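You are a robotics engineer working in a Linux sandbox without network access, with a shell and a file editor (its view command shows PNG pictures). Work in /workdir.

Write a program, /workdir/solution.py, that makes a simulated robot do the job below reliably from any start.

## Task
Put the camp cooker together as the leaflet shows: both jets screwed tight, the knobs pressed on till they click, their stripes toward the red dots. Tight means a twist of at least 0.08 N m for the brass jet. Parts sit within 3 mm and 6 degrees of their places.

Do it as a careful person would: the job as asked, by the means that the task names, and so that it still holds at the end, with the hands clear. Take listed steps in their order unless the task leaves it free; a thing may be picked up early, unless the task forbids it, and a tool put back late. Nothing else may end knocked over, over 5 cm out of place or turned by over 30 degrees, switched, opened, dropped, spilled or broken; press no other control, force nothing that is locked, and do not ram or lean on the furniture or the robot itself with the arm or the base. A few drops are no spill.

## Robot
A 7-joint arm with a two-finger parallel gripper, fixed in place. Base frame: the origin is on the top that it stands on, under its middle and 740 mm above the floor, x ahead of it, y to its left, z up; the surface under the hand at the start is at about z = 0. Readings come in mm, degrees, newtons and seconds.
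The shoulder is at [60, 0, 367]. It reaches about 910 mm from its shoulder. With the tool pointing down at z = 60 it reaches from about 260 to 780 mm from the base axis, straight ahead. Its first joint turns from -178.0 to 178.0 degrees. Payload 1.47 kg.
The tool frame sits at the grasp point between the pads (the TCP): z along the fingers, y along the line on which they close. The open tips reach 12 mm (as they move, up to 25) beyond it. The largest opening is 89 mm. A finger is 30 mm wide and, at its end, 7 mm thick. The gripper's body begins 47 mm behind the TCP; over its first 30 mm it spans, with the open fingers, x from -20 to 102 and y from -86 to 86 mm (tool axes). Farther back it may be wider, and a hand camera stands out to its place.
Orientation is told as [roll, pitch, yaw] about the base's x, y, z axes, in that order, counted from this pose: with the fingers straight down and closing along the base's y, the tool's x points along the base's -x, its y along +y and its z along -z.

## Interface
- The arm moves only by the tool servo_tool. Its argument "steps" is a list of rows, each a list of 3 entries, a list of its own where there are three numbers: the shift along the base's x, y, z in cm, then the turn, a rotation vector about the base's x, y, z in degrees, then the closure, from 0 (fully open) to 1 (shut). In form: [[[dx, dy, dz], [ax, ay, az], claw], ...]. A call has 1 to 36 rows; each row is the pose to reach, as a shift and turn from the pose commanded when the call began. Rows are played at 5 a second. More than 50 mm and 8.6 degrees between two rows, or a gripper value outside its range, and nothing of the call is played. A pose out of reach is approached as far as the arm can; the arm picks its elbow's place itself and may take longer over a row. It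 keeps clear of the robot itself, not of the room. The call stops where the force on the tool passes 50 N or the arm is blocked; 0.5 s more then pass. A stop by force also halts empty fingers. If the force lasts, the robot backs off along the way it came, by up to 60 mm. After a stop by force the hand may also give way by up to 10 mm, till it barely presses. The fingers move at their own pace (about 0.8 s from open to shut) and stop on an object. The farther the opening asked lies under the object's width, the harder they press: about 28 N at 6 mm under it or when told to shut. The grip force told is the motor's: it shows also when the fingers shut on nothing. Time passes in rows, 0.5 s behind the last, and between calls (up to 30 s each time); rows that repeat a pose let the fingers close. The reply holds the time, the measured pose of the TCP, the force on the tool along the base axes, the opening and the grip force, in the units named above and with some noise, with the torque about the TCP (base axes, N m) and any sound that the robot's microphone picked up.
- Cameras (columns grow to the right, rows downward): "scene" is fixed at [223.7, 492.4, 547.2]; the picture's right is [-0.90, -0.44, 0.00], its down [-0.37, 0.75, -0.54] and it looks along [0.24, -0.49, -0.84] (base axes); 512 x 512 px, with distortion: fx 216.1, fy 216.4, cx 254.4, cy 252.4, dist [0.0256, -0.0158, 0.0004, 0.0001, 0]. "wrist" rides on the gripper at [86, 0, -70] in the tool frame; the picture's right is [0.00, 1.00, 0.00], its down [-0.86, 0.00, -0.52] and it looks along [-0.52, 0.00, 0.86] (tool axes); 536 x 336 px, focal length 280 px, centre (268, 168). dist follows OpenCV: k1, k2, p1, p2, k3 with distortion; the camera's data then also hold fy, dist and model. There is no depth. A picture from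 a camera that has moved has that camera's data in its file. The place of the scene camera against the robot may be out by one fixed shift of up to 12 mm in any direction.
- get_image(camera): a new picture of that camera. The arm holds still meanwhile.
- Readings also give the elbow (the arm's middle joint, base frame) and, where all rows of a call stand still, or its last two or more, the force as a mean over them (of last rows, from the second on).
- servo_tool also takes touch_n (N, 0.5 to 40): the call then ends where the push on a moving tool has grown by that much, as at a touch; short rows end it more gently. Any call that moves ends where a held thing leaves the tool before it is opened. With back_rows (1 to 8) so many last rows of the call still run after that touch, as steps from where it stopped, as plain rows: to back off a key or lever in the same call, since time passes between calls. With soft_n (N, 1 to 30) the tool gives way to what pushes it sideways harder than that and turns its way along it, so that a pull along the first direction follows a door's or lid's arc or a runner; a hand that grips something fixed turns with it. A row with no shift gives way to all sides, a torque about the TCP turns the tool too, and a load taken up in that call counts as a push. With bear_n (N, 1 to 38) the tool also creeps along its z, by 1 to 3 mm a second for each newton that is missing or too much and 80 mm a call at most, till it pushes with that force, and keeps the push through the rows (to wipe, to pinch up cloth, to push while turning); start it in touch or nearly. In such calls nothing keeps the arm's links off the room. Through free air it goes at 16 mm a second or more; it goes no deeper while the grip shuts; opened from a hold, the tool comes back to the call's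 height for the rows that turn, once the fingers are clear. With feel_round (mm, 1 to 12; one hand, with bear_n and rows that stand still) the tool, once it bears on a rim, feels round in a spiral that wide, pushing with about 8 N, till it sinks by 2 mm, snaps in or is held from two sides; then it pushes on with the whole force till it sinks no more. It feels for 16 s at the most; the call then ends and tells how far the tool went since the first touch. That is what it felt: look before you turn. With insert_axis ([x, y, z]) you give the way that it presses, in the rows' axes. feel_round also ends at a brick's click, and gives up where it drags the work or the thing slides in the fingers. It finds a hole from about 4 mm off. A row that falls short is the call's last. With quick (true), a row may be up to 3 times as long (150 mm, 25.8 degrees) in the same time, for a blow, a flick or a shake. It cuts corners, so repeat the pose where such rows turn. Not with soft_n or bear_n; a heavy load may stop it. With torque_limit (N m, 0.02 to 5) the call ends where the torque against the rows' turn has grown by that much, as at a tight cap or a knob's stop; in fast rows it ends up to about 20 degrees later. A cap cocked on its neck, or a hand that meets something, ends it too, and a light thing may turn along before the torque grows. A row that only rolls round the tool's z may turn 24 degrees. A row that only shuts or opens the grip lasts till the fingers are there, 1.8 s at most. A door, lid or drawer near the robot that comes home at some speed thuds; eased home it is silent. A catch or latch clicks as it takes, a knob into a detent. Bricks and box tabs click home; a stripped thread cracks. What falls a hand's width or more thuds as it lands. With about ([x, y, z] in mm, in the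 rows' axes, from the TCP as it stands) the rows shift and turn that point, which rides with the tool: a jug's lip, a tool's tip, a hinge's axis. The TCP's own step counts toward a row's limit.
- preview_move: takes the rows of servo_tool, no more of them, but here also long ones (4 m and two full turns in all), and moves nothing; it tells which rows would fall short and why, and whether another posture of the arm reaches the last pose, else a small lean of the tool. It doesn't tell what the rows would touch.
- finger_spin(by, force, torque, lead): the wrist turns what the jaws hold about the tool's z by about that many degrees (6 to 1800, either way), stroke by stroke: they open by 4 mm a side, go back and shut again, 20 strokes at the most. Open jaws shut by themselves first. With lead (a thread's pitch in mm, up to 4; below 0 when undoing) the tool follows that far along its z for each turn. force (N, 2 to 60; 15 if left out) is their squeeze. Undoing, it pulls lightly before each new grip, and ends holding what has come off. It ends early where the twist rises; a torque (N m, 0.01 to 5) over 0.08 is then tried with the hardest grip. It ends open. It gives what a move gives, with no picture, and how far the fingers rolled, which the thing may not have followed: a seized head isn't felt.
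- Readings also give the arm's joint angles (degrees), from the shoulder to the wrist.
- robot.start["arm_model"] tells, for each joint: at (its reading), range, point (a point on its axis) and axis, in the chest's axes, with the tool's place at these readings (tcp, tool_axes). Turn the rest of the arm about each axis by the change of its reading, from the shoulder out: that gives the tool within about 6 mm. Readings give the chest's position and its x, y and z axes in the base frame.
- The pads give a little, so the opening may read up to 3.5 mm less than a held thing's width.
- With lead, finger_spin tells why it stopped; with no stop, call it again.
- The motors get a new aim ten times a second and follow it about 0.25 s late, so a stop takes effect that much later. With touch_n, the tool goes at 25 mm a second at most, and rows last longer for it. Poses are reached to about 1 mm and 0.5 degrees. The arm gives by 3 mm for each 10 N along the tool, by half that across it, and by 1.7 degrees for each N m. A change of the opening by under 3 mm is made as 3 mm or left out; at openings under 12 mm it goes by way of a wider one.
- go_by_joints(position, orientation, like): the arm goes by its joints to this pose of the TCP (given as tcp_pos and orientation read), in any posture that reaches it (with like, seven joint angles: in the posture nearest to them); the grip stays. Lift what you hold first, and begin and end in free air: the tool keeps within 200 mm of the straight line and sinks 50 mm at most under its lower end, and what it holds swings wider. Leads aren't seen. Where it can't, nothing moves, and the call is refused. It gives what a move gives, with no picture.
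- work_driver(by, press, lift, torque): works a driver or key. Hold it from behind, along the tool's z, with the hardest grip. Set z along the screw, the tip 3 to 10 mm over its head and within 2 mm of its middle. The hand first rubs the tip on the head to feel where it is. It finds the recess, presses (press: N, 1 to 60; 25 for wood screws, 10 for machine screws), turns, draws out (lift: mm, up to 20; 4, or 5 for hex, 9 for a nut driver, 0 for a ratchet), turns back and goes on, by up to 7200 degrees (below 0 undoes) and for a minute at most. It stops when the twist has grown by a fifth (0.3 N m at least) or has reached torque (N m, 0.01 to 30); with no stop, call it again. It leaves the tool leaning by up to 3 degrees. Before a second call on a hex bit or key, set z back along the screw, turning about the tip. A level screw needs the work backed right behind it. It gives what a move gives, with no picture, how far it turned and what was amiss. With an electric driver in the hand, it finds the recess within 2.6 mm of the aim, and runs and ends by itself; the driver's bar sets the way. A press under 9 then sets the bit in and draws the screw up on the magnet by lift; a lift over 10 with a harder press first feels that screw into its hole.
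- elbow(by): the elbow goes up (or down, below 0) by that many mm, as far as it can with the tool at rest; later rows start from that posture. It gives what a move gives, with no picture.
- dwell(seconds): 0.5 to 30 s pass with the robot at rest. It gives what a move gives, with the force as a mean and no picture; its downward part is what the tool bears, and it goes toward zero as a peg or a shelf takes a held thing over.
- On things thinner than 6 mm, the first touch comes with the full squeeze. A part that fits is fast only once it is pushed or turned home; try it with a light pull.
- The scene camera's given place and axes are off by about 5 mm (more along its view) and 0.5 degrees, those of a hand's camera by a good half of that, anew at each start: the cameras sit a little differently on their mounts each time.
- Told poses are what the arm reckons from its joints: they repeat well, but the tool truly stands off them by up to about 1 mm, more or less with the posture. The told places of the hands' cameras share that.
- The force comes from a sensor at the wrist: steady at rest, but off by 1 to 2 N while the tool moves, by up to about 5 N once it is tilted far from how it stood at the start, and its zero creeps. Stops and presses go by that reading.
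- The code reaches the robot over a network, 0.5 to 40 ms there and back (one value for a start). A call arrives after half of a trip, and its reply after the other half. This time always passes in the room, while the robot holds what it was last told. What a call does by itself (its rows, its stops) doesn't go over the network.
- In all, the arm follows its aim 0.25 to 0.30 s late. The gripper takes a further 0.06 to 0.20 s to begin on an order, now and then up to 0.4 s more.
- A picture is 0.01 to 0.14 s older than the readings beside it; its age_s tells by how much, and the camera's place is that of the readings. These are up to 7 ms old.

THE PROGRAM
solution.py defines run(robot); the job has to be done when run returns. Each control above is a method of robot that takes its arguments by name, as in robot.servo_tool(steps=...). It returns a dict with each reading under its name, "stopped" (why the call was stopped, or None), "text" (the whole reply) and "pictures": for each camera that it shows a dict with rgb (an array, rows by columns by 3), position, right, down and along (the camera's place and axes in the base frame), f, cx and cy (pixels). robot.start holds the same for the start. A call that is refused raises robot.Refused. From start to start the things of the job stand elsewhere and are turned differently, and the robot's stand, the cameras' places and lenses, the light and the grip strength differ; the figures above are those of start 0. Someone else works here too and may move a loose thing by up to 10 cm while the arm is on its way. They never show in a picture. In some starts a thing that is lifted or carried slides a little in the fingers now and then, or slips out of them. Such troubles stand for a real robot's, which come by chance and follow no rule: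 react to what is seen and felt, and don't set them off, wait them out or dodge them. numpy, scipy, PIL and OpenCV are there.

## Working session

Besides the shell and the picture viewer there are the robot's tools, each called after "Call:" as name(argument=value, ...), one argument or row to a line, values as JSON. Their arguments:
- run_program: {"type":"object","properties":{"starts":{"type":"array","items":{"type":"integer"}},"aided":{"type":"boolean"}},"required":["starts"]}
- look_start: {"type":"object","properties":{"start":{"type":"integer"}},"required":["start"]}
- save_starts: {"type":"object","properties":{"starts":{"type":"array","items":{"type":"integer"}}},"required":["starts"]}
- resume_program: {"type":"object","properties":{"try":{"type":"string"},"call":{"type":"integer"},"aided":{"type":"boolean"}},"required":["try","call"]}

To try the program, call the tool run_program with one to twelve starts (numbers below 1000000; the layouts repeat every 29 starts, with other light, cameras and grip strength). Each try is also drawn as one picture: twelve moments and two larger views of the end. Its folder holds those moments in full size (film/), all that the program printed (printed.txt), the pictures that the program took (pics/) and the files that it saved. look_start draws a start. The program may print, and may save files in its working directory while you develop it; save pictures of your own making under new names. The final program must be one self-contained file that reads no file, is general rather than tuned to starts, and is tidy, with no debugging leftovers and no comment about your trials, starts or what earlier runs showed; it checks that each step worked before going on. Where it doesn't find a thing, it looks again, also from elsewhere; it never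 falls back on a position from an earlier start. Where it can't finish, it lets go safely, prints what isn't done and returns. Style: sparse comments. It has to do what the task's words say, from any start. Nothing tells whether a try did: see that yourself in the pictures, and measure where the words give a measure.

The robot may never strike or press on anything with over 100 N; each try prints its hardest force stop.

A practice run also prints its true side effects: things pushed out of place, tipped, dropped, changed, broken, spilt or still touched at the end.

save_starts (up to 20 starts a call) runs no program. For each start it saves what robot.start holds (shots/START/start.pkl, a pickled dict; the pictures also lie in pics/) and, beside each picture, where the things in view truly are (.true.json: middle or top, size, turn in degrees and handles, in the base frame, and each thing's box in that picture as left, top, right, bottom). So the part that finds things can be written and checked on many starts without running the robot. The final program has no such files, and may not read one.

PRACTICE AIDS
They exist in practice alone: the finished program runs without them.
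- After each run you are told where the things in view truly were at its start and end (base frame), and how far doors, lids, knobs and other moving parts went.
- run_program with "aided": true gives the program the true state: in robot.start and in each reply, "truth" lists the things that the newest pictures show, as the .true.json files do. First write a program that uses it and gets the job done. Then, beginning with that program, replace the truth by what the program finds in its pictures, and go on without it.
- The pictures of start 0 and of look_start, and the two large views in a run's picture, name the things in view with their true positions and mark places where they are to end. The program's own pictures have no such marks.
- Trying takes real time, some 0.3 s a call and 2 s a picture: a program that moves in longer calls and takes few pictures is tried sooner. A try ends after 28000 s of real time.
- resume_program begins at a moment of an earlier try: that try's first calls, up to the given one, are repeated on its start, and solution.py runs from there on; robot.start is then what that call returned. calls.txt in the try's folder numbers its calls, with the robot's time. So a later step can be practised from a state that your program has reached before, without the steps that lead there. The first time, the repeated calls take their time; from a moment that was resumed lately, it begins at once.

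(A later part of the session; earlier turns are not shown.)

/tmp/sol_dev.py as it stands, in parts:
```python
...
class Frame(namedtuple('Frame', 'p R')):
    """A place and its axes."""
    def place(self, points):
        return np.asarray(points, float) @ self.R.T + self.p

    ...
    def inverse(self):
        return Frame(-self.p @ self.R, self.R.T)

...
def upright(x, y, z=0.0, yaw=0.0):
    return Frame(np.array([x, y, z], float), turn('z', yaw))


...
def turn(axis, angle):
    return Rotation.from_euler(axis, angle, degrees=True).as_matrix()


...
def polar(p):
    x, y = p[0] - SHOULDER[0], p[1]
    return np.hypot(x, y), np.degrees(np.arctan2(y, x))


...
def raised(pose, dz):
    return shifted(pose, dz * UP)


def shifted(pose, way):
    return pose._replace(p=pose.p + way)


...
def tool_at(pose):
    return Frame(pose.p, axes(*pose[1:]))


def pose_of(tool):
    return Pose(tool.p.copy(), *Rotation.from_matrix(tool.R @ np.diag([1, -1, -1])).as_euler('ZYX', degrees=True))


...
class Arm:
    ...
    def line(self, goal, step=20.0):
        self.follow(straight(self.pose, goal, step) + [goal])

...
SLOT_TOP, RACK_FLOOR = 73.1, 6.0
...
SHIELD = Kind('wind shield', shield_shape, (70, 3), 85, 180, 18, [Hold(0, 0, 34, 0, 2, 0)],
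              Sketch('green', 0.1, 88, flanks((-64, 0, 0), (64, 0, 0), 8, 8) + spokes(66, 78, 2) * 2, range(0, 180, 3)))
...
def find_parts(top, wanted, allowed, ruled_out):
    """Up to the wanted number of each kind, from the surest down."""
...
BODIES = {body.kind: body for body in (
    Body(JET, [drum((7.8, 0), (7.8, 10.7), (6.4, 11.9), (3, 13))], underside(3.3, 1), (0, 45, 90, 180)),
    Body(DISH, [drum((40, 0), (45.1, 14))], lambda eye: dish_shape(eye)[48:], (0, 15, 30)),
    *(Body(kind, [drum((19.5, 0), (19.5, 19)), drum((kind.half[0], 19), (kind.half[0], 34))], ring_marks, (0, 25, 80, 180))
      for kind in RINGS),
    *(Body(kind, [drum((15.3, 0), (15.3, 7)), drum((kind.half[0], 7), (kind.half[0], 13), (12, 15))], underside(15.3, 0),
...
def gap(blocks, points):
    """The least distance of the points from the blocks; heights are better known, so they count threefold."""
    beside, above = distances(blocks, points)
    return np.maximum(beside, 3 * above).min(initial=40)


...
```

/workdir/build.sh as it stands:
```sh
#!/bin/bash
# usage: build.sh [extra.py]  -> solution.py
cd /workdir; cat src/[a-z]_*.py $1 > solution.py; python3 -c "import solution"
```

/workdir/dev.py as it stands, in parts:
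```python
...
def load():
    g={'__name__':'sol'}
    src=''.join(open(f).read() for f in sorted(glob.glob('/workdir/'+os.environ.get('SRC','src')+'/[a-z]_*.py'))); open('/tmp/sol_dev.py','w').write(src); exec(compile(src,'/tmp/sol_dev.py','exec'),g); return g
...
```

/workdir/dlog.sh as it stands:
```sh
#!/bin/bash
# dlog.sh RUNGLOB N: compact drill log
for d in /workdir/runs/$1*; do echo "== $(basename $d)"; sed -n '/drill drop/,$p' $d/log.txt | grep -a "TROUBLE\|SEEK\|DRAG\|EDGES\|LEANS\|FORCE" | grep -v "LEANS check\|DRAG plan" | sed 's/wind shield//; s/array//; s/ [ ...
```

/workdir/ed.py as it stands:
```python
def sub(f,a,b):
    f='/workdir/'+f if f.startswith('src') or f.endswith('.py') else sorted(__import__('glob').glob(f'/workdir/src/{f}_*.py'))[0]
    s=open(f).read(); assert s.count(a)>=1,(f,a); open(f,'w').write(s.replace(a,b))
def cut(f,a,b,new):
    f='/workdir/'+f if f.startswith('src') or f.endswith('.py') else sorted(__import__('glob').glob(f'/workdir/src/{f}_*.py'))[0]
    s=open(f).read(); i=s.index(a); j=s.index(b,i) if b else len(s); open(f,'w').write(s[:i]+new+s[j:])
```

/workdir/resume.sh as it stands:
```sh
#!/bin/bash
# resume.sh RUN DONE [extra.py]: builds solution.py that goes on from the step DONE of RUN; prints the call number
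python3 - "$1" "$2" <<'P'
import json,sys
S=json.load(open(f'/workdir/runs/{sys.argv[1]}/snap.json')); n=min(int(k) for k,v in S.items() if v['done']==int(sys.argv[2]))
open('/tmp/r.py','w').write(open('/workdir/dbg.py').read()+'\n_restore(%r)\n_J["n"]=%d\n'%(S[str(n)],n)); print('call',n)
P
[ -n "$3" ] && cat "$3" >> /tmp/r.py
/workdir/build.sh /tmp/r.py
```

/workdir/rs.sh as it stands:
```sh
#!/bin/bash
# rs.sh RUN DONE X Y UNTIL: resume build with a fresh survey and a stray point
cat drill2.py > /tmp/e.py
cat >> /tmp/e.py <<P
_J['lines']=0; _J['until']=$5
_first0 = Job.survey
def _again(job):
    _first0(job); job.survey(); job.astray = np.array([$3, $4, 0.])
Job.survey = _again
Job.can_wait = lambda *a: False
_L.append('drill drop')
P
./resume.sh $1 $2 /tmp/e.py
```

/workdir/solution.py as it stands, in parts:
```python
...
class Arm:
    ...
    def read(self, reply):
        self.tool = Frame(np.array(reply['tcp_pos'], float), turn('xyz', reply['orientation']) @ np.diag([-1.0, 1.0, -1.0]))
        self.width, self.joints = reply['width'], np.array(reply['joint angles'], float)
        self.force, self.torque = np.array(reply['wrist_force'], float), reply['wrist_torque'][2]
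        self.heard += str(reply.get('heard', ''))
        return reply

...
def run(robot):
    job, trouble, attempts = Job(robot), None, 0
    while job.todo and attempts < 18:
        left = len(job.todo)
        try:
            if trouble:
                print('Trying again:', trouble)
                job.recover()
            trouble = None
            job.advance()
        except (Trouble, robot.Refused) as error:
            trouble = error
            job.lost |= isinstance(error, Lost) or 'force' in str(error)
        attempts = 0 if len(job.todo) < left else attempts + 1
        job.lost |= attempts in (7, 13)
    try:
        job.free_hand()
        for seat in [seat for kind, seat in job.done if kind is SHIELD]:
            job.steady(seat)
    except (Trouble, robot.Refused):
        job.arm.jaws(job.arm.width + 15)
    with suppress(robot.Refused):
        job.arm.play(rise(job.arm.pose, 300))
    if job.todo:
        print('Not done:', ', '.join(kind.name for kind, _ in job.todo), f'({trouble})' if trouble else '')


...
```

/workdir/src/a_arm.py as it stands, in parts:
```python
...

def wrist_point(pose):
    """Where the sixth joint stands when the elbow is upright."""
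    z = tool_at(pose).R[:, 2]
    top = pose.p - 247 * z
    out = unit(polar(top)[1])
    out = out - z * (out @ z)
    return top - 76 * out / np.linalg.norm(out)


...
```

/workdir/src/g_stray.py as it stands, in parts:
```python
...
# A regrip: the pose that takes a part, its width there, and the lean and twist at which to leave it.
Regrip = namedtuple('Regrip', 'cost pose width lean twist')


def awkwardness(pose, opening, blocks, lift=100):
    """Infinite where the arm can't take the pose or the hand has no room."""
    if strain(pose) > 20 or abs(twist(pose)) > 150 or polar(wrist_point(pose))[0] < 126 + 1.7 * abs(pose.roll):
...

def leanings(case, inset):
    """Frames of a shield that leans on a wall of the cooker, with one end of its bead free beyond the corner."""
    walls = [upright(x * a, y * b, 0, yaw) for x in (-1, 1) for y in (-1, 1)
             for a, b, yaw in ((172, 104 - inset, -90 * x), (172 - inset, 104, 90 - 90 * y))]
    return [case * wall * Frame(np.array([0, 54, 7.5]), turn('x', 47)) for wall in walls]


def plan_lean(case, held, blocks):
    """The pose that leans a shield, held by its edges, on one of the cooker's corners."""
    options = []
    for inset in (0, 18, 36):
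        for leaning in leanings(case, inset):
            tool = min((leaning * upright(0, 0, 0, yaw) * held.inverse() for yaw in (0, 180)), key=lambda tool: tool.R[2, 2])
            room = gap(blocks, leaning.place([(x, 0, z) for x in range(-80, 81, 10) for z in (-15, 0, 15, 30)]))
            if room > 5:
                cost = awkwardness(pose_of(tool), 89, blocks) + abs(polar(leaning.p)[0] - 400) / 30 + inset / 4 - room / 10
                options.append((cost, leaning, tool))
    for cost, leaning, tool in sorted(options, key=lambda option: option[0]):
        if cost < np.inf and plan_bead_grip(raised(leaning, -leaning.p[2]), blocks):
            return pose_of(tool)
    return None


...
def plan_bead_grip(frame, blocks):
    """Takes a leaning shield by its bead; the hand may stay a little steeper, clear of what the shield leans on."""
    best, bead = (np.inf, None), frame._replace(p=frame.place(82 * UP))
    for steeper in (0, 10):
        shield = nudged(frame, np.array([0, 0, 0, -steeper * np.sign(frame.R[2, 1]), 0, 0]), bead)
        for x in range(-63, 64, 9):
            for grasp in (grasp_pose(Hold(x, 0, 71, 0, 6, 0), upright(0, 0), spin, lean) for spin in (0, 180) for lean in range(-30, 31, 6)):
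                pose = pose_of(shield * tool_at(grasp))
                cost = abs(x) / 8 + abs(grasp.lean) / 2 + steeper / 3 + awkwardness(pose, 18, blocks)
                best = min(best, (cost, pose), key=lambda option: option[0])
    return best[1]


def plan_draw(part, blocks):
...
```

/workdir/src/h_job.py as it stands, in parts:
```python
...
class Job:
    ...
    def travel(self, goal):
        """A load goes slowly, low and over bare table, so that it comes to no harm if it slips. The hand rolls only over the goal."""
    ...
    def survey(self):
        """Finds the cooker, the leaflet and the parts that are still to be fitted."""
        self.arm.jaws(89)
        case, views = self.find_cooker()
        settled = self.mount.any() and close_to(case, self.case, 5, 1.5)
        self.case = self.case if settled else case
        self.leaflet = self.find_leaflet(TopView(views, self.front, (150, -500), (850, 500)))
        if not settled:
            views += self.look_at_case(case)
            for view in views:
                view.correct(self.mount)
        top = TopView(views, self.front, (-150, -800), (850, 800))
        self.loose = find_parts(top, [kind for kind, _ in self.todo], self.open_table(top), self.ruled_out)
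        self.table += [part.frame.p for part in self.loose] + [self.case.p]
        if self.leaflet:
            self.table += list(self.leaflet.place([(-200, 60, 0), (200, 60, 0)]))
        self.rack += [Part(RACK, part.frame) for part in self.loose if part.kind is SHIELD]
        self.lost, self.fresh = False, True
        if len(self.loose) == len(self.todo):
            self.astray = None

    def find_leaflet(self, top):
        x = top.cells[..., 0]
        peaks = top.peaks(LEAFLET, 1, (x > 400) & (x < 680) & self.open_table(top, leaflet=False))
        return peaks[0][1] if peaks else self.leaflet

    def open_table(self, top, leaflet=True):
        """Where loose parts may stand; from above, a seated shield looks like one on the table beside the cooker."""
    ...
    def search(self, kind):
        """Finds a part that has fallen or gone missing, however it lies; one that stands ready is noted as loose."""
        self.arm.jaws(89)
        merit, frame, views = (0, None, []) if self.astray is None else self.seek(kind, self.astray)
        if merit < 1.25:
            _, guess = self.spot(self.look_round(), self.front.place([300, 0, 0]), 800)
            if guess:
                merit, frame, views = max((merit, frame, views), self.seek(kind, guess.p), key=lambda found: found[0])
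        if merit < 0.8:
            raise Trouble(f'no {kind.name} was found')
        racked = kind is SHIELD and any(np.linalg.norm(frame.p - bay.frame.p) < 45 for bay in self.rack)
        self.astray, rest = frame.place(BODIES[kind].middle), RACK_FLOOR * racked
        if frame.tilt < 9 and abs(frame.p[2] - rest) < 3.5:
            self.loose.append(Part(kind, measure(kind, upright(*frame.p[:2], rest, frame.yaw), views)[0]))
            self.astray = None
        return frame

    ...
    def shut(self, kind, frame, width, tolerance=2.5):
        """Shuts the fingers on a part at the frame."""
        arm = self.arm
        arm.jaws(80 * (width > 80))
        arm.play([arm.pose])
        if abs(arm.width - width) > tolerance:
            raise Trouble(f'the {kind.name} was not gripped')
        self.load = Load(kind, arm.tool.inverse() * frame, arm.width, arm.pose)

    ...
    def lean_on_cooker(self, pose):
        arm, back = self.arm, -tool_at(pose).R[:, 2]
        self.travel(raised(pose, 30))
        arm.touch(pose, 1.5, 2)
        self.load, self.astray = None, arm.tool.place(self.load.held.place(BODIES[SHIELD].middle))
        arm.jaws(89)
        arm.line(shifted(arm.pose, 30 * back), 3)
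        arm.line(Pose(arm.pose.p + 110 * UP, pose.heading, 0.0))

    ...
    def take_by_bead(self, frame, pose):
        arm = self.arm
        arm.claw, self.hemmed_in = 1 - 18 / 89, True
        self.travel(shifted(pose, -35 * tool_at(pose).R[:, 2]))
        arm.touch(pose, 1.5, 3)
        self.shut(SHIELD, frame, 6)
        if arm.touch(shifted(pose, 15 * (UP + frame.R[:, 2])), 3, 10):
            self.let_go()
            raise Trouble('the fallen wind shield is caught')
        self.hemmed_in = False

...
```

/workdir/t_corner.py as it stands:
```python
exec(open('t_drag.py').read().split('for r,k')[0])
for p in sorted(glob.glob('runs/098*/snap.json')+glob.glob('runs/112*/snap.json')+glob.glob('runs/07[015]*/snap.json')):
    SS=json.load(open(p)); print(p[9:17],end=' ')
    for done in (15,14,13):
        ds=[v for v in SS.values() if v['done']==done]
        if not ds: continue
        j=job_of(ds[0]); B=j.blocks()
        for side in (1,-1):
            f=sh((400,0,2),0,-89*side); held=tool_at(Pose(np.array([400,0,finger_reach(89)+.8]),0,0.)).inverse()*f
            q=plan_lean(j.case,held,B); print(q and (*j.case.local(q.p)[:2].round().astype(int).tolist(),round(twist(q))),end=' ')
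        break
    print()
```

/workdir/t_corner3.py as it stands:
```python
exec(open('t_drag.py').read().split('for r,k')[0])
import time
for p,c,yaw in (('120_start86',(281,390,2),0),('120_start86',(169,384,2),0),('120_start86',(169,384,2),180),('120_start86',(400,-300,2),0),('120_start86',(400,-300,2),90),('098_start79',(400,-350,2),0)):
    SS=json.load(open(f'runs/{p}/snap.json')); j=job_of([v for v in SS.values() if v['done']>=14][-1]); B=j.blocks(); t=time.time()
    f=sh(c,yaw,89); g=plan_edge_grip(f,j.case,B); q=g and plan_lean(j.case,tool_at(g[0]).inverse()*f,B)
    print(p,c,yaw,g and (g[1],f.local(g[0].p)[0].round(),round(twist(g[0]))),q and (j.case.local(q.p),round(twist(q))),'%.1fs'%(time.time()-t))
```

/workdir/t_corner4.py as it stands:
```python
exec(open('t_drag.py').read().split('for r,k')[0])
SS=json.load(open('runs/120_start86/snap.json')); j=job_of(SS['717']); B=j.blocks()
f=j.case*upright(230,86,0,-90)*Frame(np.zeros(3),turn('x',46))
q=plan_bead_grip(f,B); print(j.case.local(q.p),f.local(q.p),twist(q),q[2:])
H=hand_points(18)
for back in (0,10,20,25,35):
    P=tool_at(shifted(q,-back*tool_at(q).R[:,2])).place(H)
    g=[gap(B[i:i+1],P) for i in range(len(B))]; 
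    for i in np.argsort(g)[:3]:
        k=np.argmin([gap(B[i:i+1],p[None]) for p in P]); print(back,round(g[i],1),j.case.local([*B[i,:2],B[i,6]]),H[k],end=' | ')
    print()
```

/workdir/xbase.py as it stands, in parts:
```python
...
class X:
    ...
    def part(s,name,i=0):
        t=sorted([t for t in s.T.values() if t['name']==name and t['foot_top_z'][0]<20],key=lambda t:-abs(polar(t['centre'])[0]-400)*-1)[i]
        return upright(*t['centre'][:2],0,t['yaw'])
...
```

View /workdir/runs/121_start86/film.png

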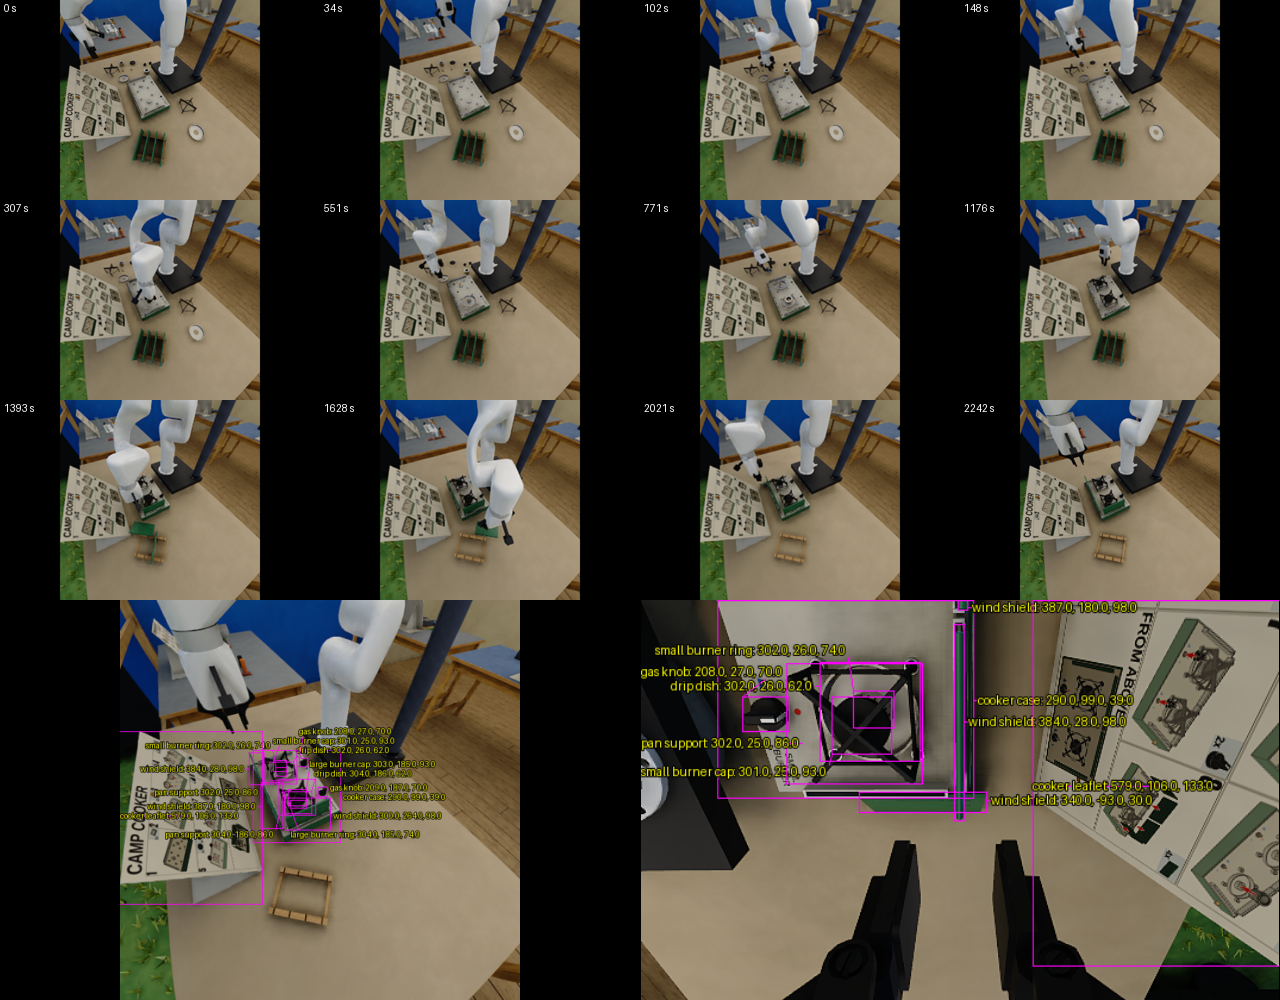

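```bash
cd /workdir && ./py <<'E'
from ed import *
f='src/g_stray.py'
sub(f,'''                cost = abs(x) / 8 + abs(grasp.lean) / 2 + steeper / 3 + awkwardness(pose, 18, blocks)
                best = min(best, (cost, pose), key=lambda option: option[0])
''','''                cost = abs(x) / 8 + abs(grasp.lean) / 2 + steeper / 3
                if cost < best[0]:
                    cost += max(awkwardness(q, 18, blocks) for q in (pose, backed(pose, 25)))
                    best = min(best, (cost, pose), key=lambda option: option[0])
''')
sub('a','''def wrist_point(pose):''','''def backed(pose, length):
    return shifted(pose, -length * tool_at(pose).R[:, 2])


def wrist_point(pose):''')
sub('h','''        arm, back = self.arm, -tool_at(pose).R[:, 2]
        self.travel(raised(pose, 30))
''','''        arm = self.arm
        self.travel(backed(pose, 30))
''')
sub('h',"arm.line(shifted(arm.pose, 30 * back), 3)","arm.line(backed(arm.pose, 30), 3)")
sub('h',"self.travel(shifted(pose, -35 * tool_at(pose).R[:, 2]))","self.travel(backed(pose, 35))")
sub('h','''        self.loose = find_parts(top, [kind for kind, _ in self.todo], self.open_table(top), self.ruled_out)
''','''        found = find_parts(top, [kind for kind, _ in self.todo], self.open_table(top), self.ruled_out)
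        self.loose = [part for part in found if part.kind is not SHIELD or not self.rack or self.by_rack(part.frame, 150)]
''')
sub('h','''    def find_leaflet(self, top):''','''    def by_rack(self, frame, reach):
        return any(np.linalg.norm(frame.p - bay.frame.p) < reach for bay in self.rack)

    def find_leaflet(self, top):''')
sub('h','''        racked = kind is SHIELD and any(np.linalg.norm(frame.p - bay.frame.p) < 45 for bay in self.rack)
        self.astray, rest = frame.place(BODIES[kind].middle), RACK_FLOOR * racked
''','''        self.astray, rest = frame.place(BODIES[kind].middle), RACK_FLOOR * (kind is SHIELD and self.by_rack(frame, 45))
''')
E
./build.sh; grep -n "R\[:, 2\])" src/h_job.py; python3 t_corner4.py; python3 t_corner3.py; python3 t_corner.py
```

```text
590:        if arm.touch(shifted(pose, 15 * (UP + frame.R[:, 2])), 3, 10):
120_start86 (281, 390, 2) 0 (-1, np.float64(0.0), -60) None 19.4s
120_start86 (169, 384, 2) 0 (-1, np.float64(0.0), -74) None 23.2s
120_start86 (169, 384, 2) 180 (1, np.float64(0.0), -74) None 22.2s
120_start86 (400, -300, 2) 0 (-1, np.float64(0.0), 41) None 24.0s
120_start86 (400, -300, 2) 90 (1, np.float64(0.0), -49) None 26.2s
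098_start79 (400, -350, 2) 0 (-1, np.float64(0.0), 46) None 10.0s
start67/ (202, 104, 20) None 
start68/ (202, 104, 23) None 
start69/ (202, 104, 7) (-172, -134, 18) 
start70/ (202, 104, 12) (-172, -134, 15) 
start71/ (202, 104, 4) (-172, -134, 27) 
start72/ (202, 104, 22) None 
start73/ (202, 104, 31) (202, 104, -149) 
start76/ (-202, -104, 120) (-202, -104, -60) 
start87/ 
start88/ (202, 104, 8) None 
start89/ (172, 134, 109) (172, 134, -71) 
start90/ (-202, -104, 117) (-172, -134, 25) 
start91/ (202, 104, -3) (-172, -134, 8) 
start92/ (202, 104, 29) None 
start101 (202, 104, 22) None 
start102 (202, 104, 31) (202, 104, -149) 
start103 (172, 134, 106) (172, 134, -74) 
start104 (-202, -104, 130) (-202, -104, -50) 
start105 (-202, -104, 119) (-172, -134, 28) 
start106 (172, 134, 103) (172, 134, -77) 
start97/ (202, 104, 23) None 
start52/ (202, 104, 17) None 
start54/ (202, 104, 25) None 
start56/ (202, 104, 1) (-172, -134, 20) 
start57/ None None 
start78/ (202, 104, 9) (-172, -134, 22) 
start79/ None None 
start80/ (202, 104, 15) None 
start84/ (202, 104, 24) None 
start51/ (202, 104, 15) None 
start53/ (-202, -104, 121) (-202, -104, -59) 
start55/ (202, 104, 24) None 
start85/ (202, 104, 2) (-172, -134, 21) Traceback (most recent call last):
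  File "/workdir/t_corner4.py", line 4, in <module>
    q=plan_bead_grip(f,B); print(j.case.local(q.p),f.local(q.p),twist(q),q[2:])
                                              ^^^
AttributeError: 'NoneType' object has no attribute 'p'
```

```bash
cd /workdir && ./py <<'E'
from ed import *
f='src/g_stray.py'
sub(f,"Regrip = namedtuple('Regrip', 'cost pose width lean twist')\n","""Regrip = namedtuple('Regrip', 'cost pose width lean twist')
# Where a shield's foot goes for the shield to lean on a corner of the cooker, with half of its bead free.
LEANINGS = [upright(172 * x, 104 * y, 0, yaw) * Frame(np.array([0, 54, 7.5]), turn('x', 47))
            for x in (-1, 1) for y in (-1, 1) for yaw in (-90 * x, 90 - 90 * y)]
""")
cut(f,'def leanings','    for cost, leaning, tool in sorted','''def plan_lean(case, held, blocks):
    """The pose that leans a shield, held by its edges, on one of the cooker's corners."""
    options = []
    for leaning in (case * leaning for leaning in LEANINGS):
        tool = min((leaning * upright(0, 0, 0, yaw) * held.inverse() for yaw in (0, 180)), key=lambda tool: tool.R[2, 2])
        room = gap(blocks, leaning.place([(x, 0, z) for x in range(-70, 71, 10) for z in (-15, 0, 15, 30)]))
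        if room > 3:
            options.append((awkwardness(pose_of(tool), 89, blocks) + abs(polar(leaning.p)[0] - 400) / 30 + 40 / room, leaning, tool))
''')
E
./build.sh; python3 t_corner3.py; python3 t_corner.py | grep "None None"; sed -i 's/upright(230,86,0,-90)/upright(230,100,0,-90)/' t_corner4.py; python3 t_corner4.py
```

```text
120_start86 (281, 390, 2) 0 (-1, np.float64(0.0), -60) None 10.3s
120_start86 (169, 384, 2) 0 (-1, np.float64(0.0), -74) None 7.6s
120_start86 (169, 384, 2) 180 (1, np.float64(0.0), -74) None 10.3s
120_start86 (400, -300, 2) 0 (-1, np.float64(0.0), 41) None 10.2s
120_start86 (400, -300, 2) 90 (1, np.float64(0.0), -49) None 13.6s
098_start79 (400, -350, 2) 0 (-1, np.float64(0.0), 46) None 3.8s
start79/ None None 
[161. 141.  70.] [-41.   3.  98.] 15.21050857392322 (np.float64(-9.686122809449593), np.float64(-36.60054106899472))
0 0.8 [ 76.  91. 140.] [ -28.  -75. -130.] | 0 8.9 [ 80.   9. 117.] [ -55.  -75. -130.] | 0 11.5 [ -2. 311. 150.] [103.  13. -63.] | 
10 2.9 [ 76.  91. 140.] [ -28.  -75. -130.] | 10 13.8 [ -2. 311. 150.] [103.  13. -63.] | 10 18.2 [76. 91. 73.] [-22. -51. -44.] | 
20 3.9 [ 76.  91. 140.] [-24.  -0. -75.] | 20 16.4 [ -2. 311. 150.] [103.  -0. -63.] | 20 21.1 [76. 91. 73.] [-15. -35. -20.] | 
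25 2.8 [ 76.  91. 140.] [-24. -19. -75.] | 25 17.7 [ -2. 311. 150.] [103.  -6. -63.] | 25 21.4 [-0.  0. 55.] [-15.  -9.  25.] | 
35 0.8 [ 76.  91. 140.] [-24. -38. -75.] | 35 21.8 [ -2. 311. 150.] [103. -13. -63.] | 35 23.8 [76. 91. 73.] [-15. -16.   8.] | 
```

```bash
cd /workdir; ./rs.sh 112_start55 14 466 -45 16
```

```text
call 580
```

Call:
resume_program(
  try="112_start55",
  call=704,
  aided=true,
)

```text
start 55: the program ran to its end; ended at 2438 s after 326 calls; force stops 0; side effects: none; picture: runs/122_start55/film.png
truly, at the start (base frame, mm): cooker case middle [305.0, 35.0, 39.0], turned -92.0 degrees; drip dish middle [79.0, 433.0, 7.0], turned 100.0 degrees; large burner ring middle [599.0, -296.0, 17.0], turned -106.0 degrees; large burner cap middle [173.0, -252.0, 8.0], turned -113.0 degrees; pan support middle [116.0, 288.0, 31.0], turned 173.0 degrees; drip dish middle [459.0, -207.0, 7.0], turned -91.0 degrees; small burner ring middle [286.0, -322.0, 17.0], turned 61.0 degrees; small burner cap middle [200.0, -339.0, 8.0], turned -11.0 degrees; pan support middle [442.0, -398.0, 31.0], turned 2.0 degrees; wind shield middle [387.0, 388.0, 49.0], turned -107.0 degrees; wind shield middle [427.0, 375.0, 49.0], turned -107.0 degrees; wind shield middle [468.0, 363.0, 49.0], turned -107.0 degrees; wind shield middle [508.0, 350.0, 49.0], turned -107.0 degrees; brass jet middle [260.0, -184.0, 7.0], turned -126.0 degrees; gas knob middle [205.0, -423.0, 13.0], turned -52.0 degrees; brass jet middle [436.0, -304.0, 7.0], turned -56.0 degrees
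truly, at the end (base frame, mm): cooker case middle [304.0, 35.0, 39.0], turned -92.0 degrees; drip dish middle [319.0, 121.0, 62.0], turned 28.0 degrees; large burner ring middle [319.0, 121.0, 74.0], turned -78.0 degrees; large burner cap middle [319.0, 121.0, 93.0], turned -15.0 degrees; pan support middle [319.0, 121.0, 86.0], turned 88.0 degrees; drip dish middle [315.0, -39.0, 62.0], turned -72.0 degrees; small burner ring middle [314.0, -39.0, 74.0], turned 99.0 degrees; small burner cap middle [314.0, -38.0, 93.0], turned 48.0 degrees; pan support middle [313.0, -39.0, 86.0], turned 88.0 degrees; wind shield middle [317.0, 202.0, 98.0], turned 178.0 degrees; wind shield middle [401.0, 115.0, 98.0], turned -92.0 degrees; wind shield middle [405.0, -160.0, 30.0], turned -177.0 degrees; gas knob middle [225.0, 124.0, 70.0], turned -92.0 degrees; gas knob middle [220.0, -35.0, 70.0], turned -92.0 degrees; cooker leaflet middle [633.0, 7.0, 133.0], turned -94.0 degrees; shield rack middle [450.0, 416.0, 13.0], turned -101.0 degrees
Trying again: stopped in row 6: the held thing left the tool; the commanded pose is now the measured one
Trying again: stopped in row 6: the held thing left the tool; the commanded pose is now the measured one
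Trying again: stopped in row 22: the held thing left the tool; the commanded pose is now the measured one

END 2438.3 todo []
```

```bash
cd /workdir; ./dlog.sh 122 50; grep -a SURVEY runs/122*/log.txt | cut -c1-70; grep -a -B1 -A1 "LEANS \[\|LEANS take" runs/122*/log.txt | grep -a "touch" | cut -c1-110
```

```text
== 122_start55
[627 #14] SEEK 1.93 [465 -45 0] tilt 89 [[466 -45 2.], 89]
[627 #14] DRAG
[646 #18] SEEK 2.10 [ 463 -222 1] tilt 88 [[ 464 -223 2.], 89]
[646 #18] EDGES 1 109
[664 #18] LEANS [204. 104. 45.] [24. -0. 41.]
[681 #22] SEEK 1.85 [ 406 -159 29] tilt 46 [[ 407 -160 30.], 46]
[681 #22] LEANS take [228. 105. -0.] -27 [ 17. -1. -36.]
[688 #22] LEANS regrip
[699 #23] TROUBLE stopped in row 6: the held thing left the tool; the commanded pose
[723 #31] SEEK 2.16 [ 393 -262 1] tilt 88 [[ 394 -262 2.], 89]
[723 #31] EDGES -1 6
[732 #31] TROUBLE stopped in row 6: the held thing left the tool; the commanded pose
[745 #35] SEEK 2.11 [ 393 -260 1] tilt 88 [[ 394 -261 2.], 89]
[745 #35] EDGES -1 6
[775 #39] SEEK 2.03 [ 380 -269 1] tilt 88 [[ 381 -270 2.], 89]
[775 #39] EDGES 1 -80
[785 #39] TROUBLE stopped in row 22: the held thing left the tool; the commanded pos
[832 #53] SEEK 2.06 [ 402 -205 1] tilt 88 [[ 403 -206 2.], 89]
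[832 #53] EDGES 1 13
[850 #53] LEANS [204. 125. 46.] [22. -0. 40.]
[865 #57] SEEK 1.81 [ 403 -159 29] tilt 46 [[ 404 -159 30.], 46]
[865 #57] LEANS take [228. 105. -0.] -36 [ 22. -1. -36.]
[612 #10 1701s] SURVEY 0 of 2 [307.6  41.5   0.1] -91.7 [-0.7 -1.2 -2.
[818 #49 2232s] SURVEY 0 of 2 [307.6  41.5   0.1] -91.7 [-0.7 -1.2 -2.
[654 #18 1847s]     touch [ 0.5 -0.2  4.3] [-0.8  0.2  1. ] w 88.9
[847 #53 2317s]     touch [-0.3 -1.4  0.9] [ 0.4 -0.4  2.1] w 85.0
[878 #57 2395s]     touch [0.4 0.1 5.7] [-1.6  1.  -3.7] w 5.8
```

```bash
cd /workdir && grep -a SURVEY runs/11[678]*/log.txt | cut -c1-90; python3 -c "
import json
for r in ('112_start55','118_start55','122_start55'):
    S=json.load(open(f'runs/{r}/snap.json'))
    for k,v in list(S.items())[-4:]: print(r,k,v['done'],[[round(x) for x in f[0]] for n,f in v['loose']],[[round(x) for x in f[0]] for f in v['rack']])
"; ./dlog.sh 112_start55 14; sed -n '/^\[681/,/^\[723/p' runs/122*/log.txt | cut -c1-150
```

```text
runs/116_start55/log.txt:[612 #10 1697s] SURVEY 0 of 2 [307.6  41.5   0.1] -91.7 [-0.7 -1.
runs/117_start55/log.txt:[612 #10 1698s] SURVEY 0 of 2 [307.6  41.5   0.1] -91.7 [-0.7 -1.
runs/118_start55/log.txt:[612 #10 1698s] SURVEY 0 of 2 [307.6  41.5   0.1] -91.7 [-0.7 -1.
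112_start55 521 13 [[469, 363, 6]] [[508, 349, 6], [429, 375, 6], [388, 387, 6], [469, 363, 6]]
112_start55 527 13 [[469, 363, 6]] [[508, 349, 6], [429, 375, 6], [388, 387, 6], [469, 363, 6]]
112_start55 559 13 [[473, 421, 6]] [[508, 349, 6], [429, 375, 6], [388, 387, 6], [469, 363, 6], [473, 421, 6]]
112_start55 580 14 [] [[508, 349, 6], [429, 375, 6], [388, 387, 6], [469, 363, 6], [473, 421, 6]]
== 112_start55
[397 #72] TROUBLE drill drop 0.80 at [316 200 131. ]
[413 #76] SEEK 1.70 [306 240 29] tilt 44 [[307 241 30.], 46]
[451 #82] TROUBLE drill drop 0.75 at [434 124 122]
[467 #86] SEEK 1.46 [440 152 27] tilt 45 [[441 153 30.], 46]
[467 #86] LEANS topple [-21 146 34] [-135. -1 0. ]
[498 #94] SEEK 1.37 [437 159 28] tilt 50 [[440 160 30.], 46]
[498 #94] LEANS topple [-26 143 33. ] [-135. -0 0. ]
[521 #102] SEEK 1.50 [419. 283 0] tilt 92 [[419 284 2.], 89]
[526 #103] TROUBLE the shields are not where they were
[589 #121] SEEK 1.90 [418 283 1] tilt 88 [[419 284 2.], 89]
[589 #121] DRAG
[609 #125] SEEK 2.07 [471 273 1] tilt 88 [[472 274 2.], 89]
[609 #125] EDGES 1 52
[630 #125] LEANS
[681 #22 1899s] SEEK wind shield 1.85 [ 406.2 -159.3   29.2] tilt 46 [(array([ 407., -160.,   30.]), 46)]
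[681 #22 1899s] LEANS take [228. 105.  -0.] -27.0 [ 17.  -1. -36.]
[688 #22 1937s] LEANS regrip
[691 #22 1951s]     touch [-0.3 -0.  21. ] [-0.6  0.3  0.5] w 5.8
[697 #23 1960s]     shift 0.1 [array([ 0.4,  0.9, 43. ])]
[699 #23 1963s] STOP servo_tool stopped in row 6: the held thing left the tool; the commanded pose is now the measured one [416.4, -222.6, 173.4] [-0.
[699 #23 1963s] TROUBLE stopped in row 6: the held thing left the tool; the commanded pose is now the measured one
[723 #31 2024s] SEEK wind shield 2.16 [ 393.2 -262.3    1.2] tilt 88 [(array([ 394., -262.,    2.]), 89)]
```

View /workdir/runs/122_start55/film.png

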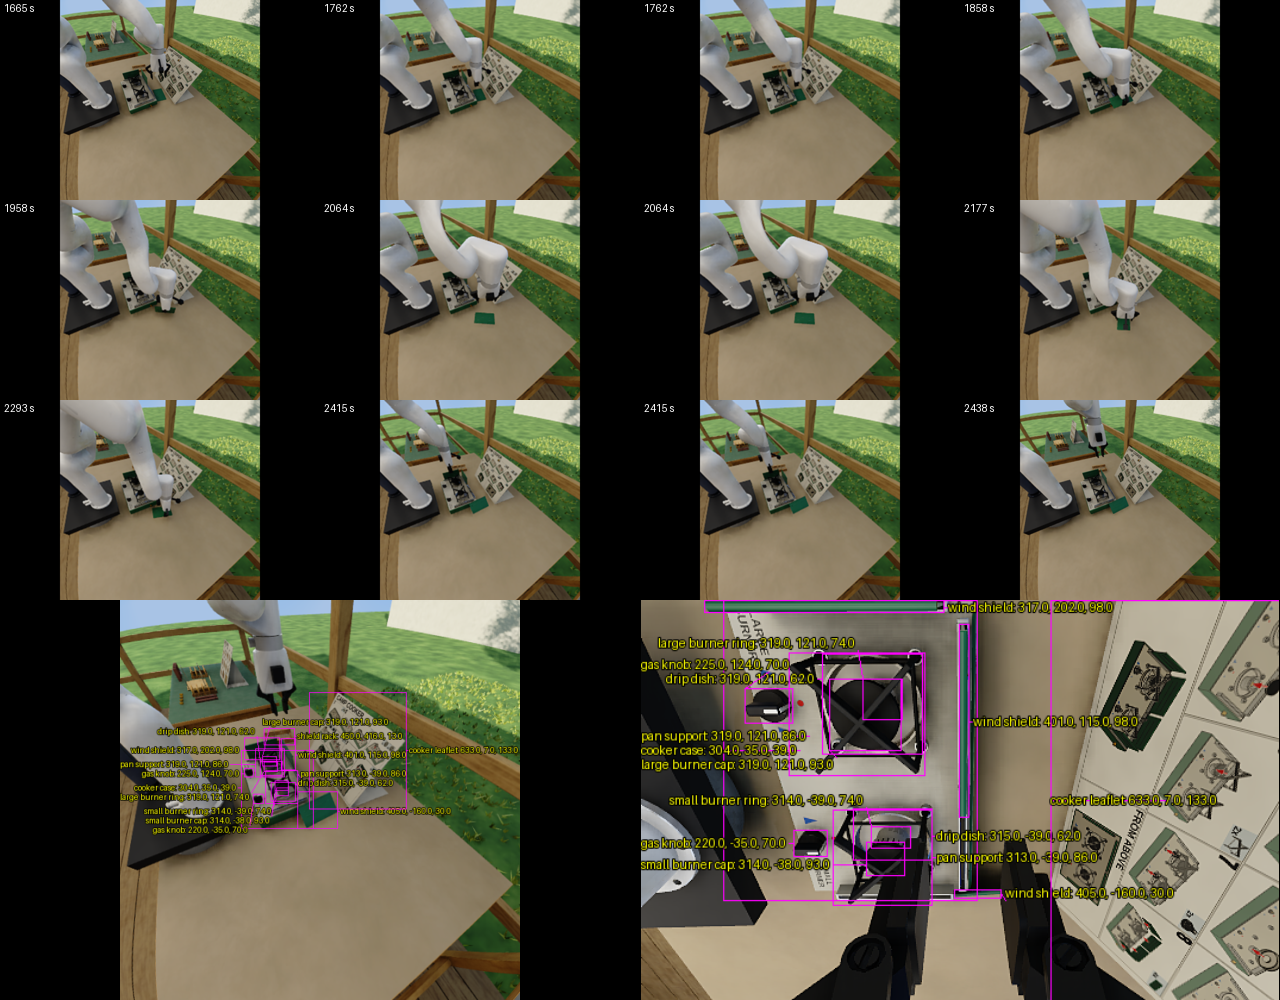

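```bash
cd /workdir && ./py <<'E'
from ed import *
sub('h',"attempts < 18","attempts < 24")
sub('h',"job.lost |= attempts in (7, 13)","job.lost |= attempts in (8, 16)")
E
./build.sh; rm -rf src_bak15; cp -r src src_bak15
python3 - <<'E'
import ast,re,collections,builtins
s=open('/workdir/solution.py').read(); t=ast.parse(s)
words=collections.Counter(re.findall(r'[A-Za-z_]\w*',s))
defs=[n.name for n in ast.walk(t) if isinstance(n,(ast.FunctionDef,ast.ClassDef))]+[x.id for n in t.body if isinstance(n,ast.Assign) for g in n.targets for x in ast.walk(g) if isinstance(x,ast.Name)]
print('unused',[d for d in defs if words[d]<2])
import symtable,sys
sys.path.insert(0,'/workdir'); import solution
def walk(tb):
    for sy in tb.get_symbols():
        if sy.is_global() and not hasattr(solution,sy.get_name()) and not hasattr(builtins,sy.get_name()): print('undefined',tb.get_name(),sy.get_name())
    for c in tb.get_children(): walk(c)
walk(symtable.symtable(s,'s','exec'))
for f in ast.walk(t):
    if isinstance(f,ast.FunctionDef):
        st={n.id for n in ast.walk(f) if isinstance(n,ast.Name) and isinstance(n.ctx,ast.Store)}|{a.arg for a in f.args.args}; ld={n.id for n in ast.walk(f) if isinstance(n,ast.Name) and isinstance(n.ctx,ast.Load)}
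        u=st-ld-{'_','self'}
        if u: print('unused local',f.name,u)
print(len(s.splitlines()), max(map(len,s.splitlines())))
E
grep -n "print(\|open(\|truth\|pickle\|drill\|_log" solution.py; diff -r src src_bak12 | grep -c '^[<>]'; sed -n '/def lean_on_cooker/,/def rescue(/p' solution.py
```

```text
unused ['run', '__mul__']
undefined top y
undefined top x
undefined top pair
undefined top heading
undefined top dx
undefined top dy
undefined top ways
undefined top body
undefined top yaw
undefined top radius
undefined top top
undefined top kinds
undefined top z
undefined top kind
unused local open_fingers {'eye'}
unused local case_shape {'eye'}
unused local dish_shape {'eye'}
unused local no_marks {'eye'}
2056 144
2038:                print('Trying again:', trouble)
2056:        print('Not done:', ', '.join(kind.name for kind, _ in job.todo), f'({trouble})' if trouble else '')
196
    def lean_on_cooker(self, pose):
        arm = self.arm
        self.travel(backed(pose, 30))
        arm.touch(pose, 1.5, 2)
        self.load, self.astray = None, arm.tool.place(self.load.held.place(BODIES[SHIELD].middle))
        arm.jaws(89)
        arm.line(backed(arm.pose, 30), 3)
        arm.line(Pose(arm.pose.p + 110 * UP, pose.heading, 0.0))

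    def regrip(self, seat):
        """Stands the held shield on the table, where the fingers keep it from falling, and seats it with a new, deep grip."""
        arm, held = self.arm, self.load.held
        plan = plan_stand(arm.tool.p, self.case * seat, self.blocks(), self.table)
        standing = pose_of(plan.part.frame * upright(0, 0, 0, plan.take + 180 * (held.R[0, 0] < 0)) * held.inverse())
        self.travel(raised(standing, SHIELD.sag + 10))
        arm.touch(raised(standing, -15), 1.5, 4)
        self.load, self.astray = None, plan.part.frame.p
        arm.jaws(15)
        arm.touch(raised(grasp_pose(plan.hold, plan.part.frame, plan.take, plan.lean), 25), 3, 3)
        self.grip(plan)
        self.seat(plan, seat)

    def take_by_bead(self, frame, pose):
        arm = self.arm
        arm.claw, self.hemmed_in = 1 - 18 / 89, True
        self.travel(backed(pose, 35))
        arm.touch(pose, 1.5, 3)
        self.shut(SHIELD, frame, 6)
        if arm.touch(shifted(pose, 15 * (UP + frame.R[:, 2])), 3, 10):
            self.let_go()
            raise Trouble('the fallen wind shield is caught')
        self.hemmed_in = False

    def can_wait(self, frame, seat):
        """A shield that has fallen by the rack is left there while others can still be taken from it."""
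        self.waiting = [block for block in self.waiting if np.linalg.norm(self.astray[:2] - block[:2]) > 20]
        block = (*self.astray[:2], frame.yaw, 70, 42 * np.sin(np.radians(frame.tilt)), 3, frame.place(SHIELD.points)[:, 2].max())
        if any(np.linalg.norm(part.frame.p - self.astray) < 200 and
               plan_seating(part, self.case * seat, np.vstack([self.blocks(part), block])).hold for part in self.loose):
            self.waiting, self.astray = self.waiting + [block], None
        return self.astray is None

    def rescue_shield(self, frame):
        """Does the next thing that a fallen shield needs to get clear, lean against the cooker, and be taken by its bead."""
        frame = raised(frame, -frame.p[2] * (frame.p[2] < 4 and frame.tilt < 58))
        pose = frame.tilt < 58 and not self.hemmed_in and plan_bead_grip(frame, self.blocks())
        if pose:
            return self.take_by_bead(frame, pose)
        self.hemmed_in = False
        grip = abs(frame.tilt - 89) < 6 and plan_edge_grip(frame, self.case, self.blocks())
        if not grip:
            return self.drag(Part(SHIELD, frame))
        self.take_by_edges(frame, *grip)
        leaning = plan_lean(self.case, self.load.held, self.blocks())
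        if leaning is None:
            return self.leave_on_table(0.0, 100 * np.sign(twist(self.arm.pose) or 1))
        self.lean_on_cooker(leaning)

    def rescue(self, kind, seat):
```

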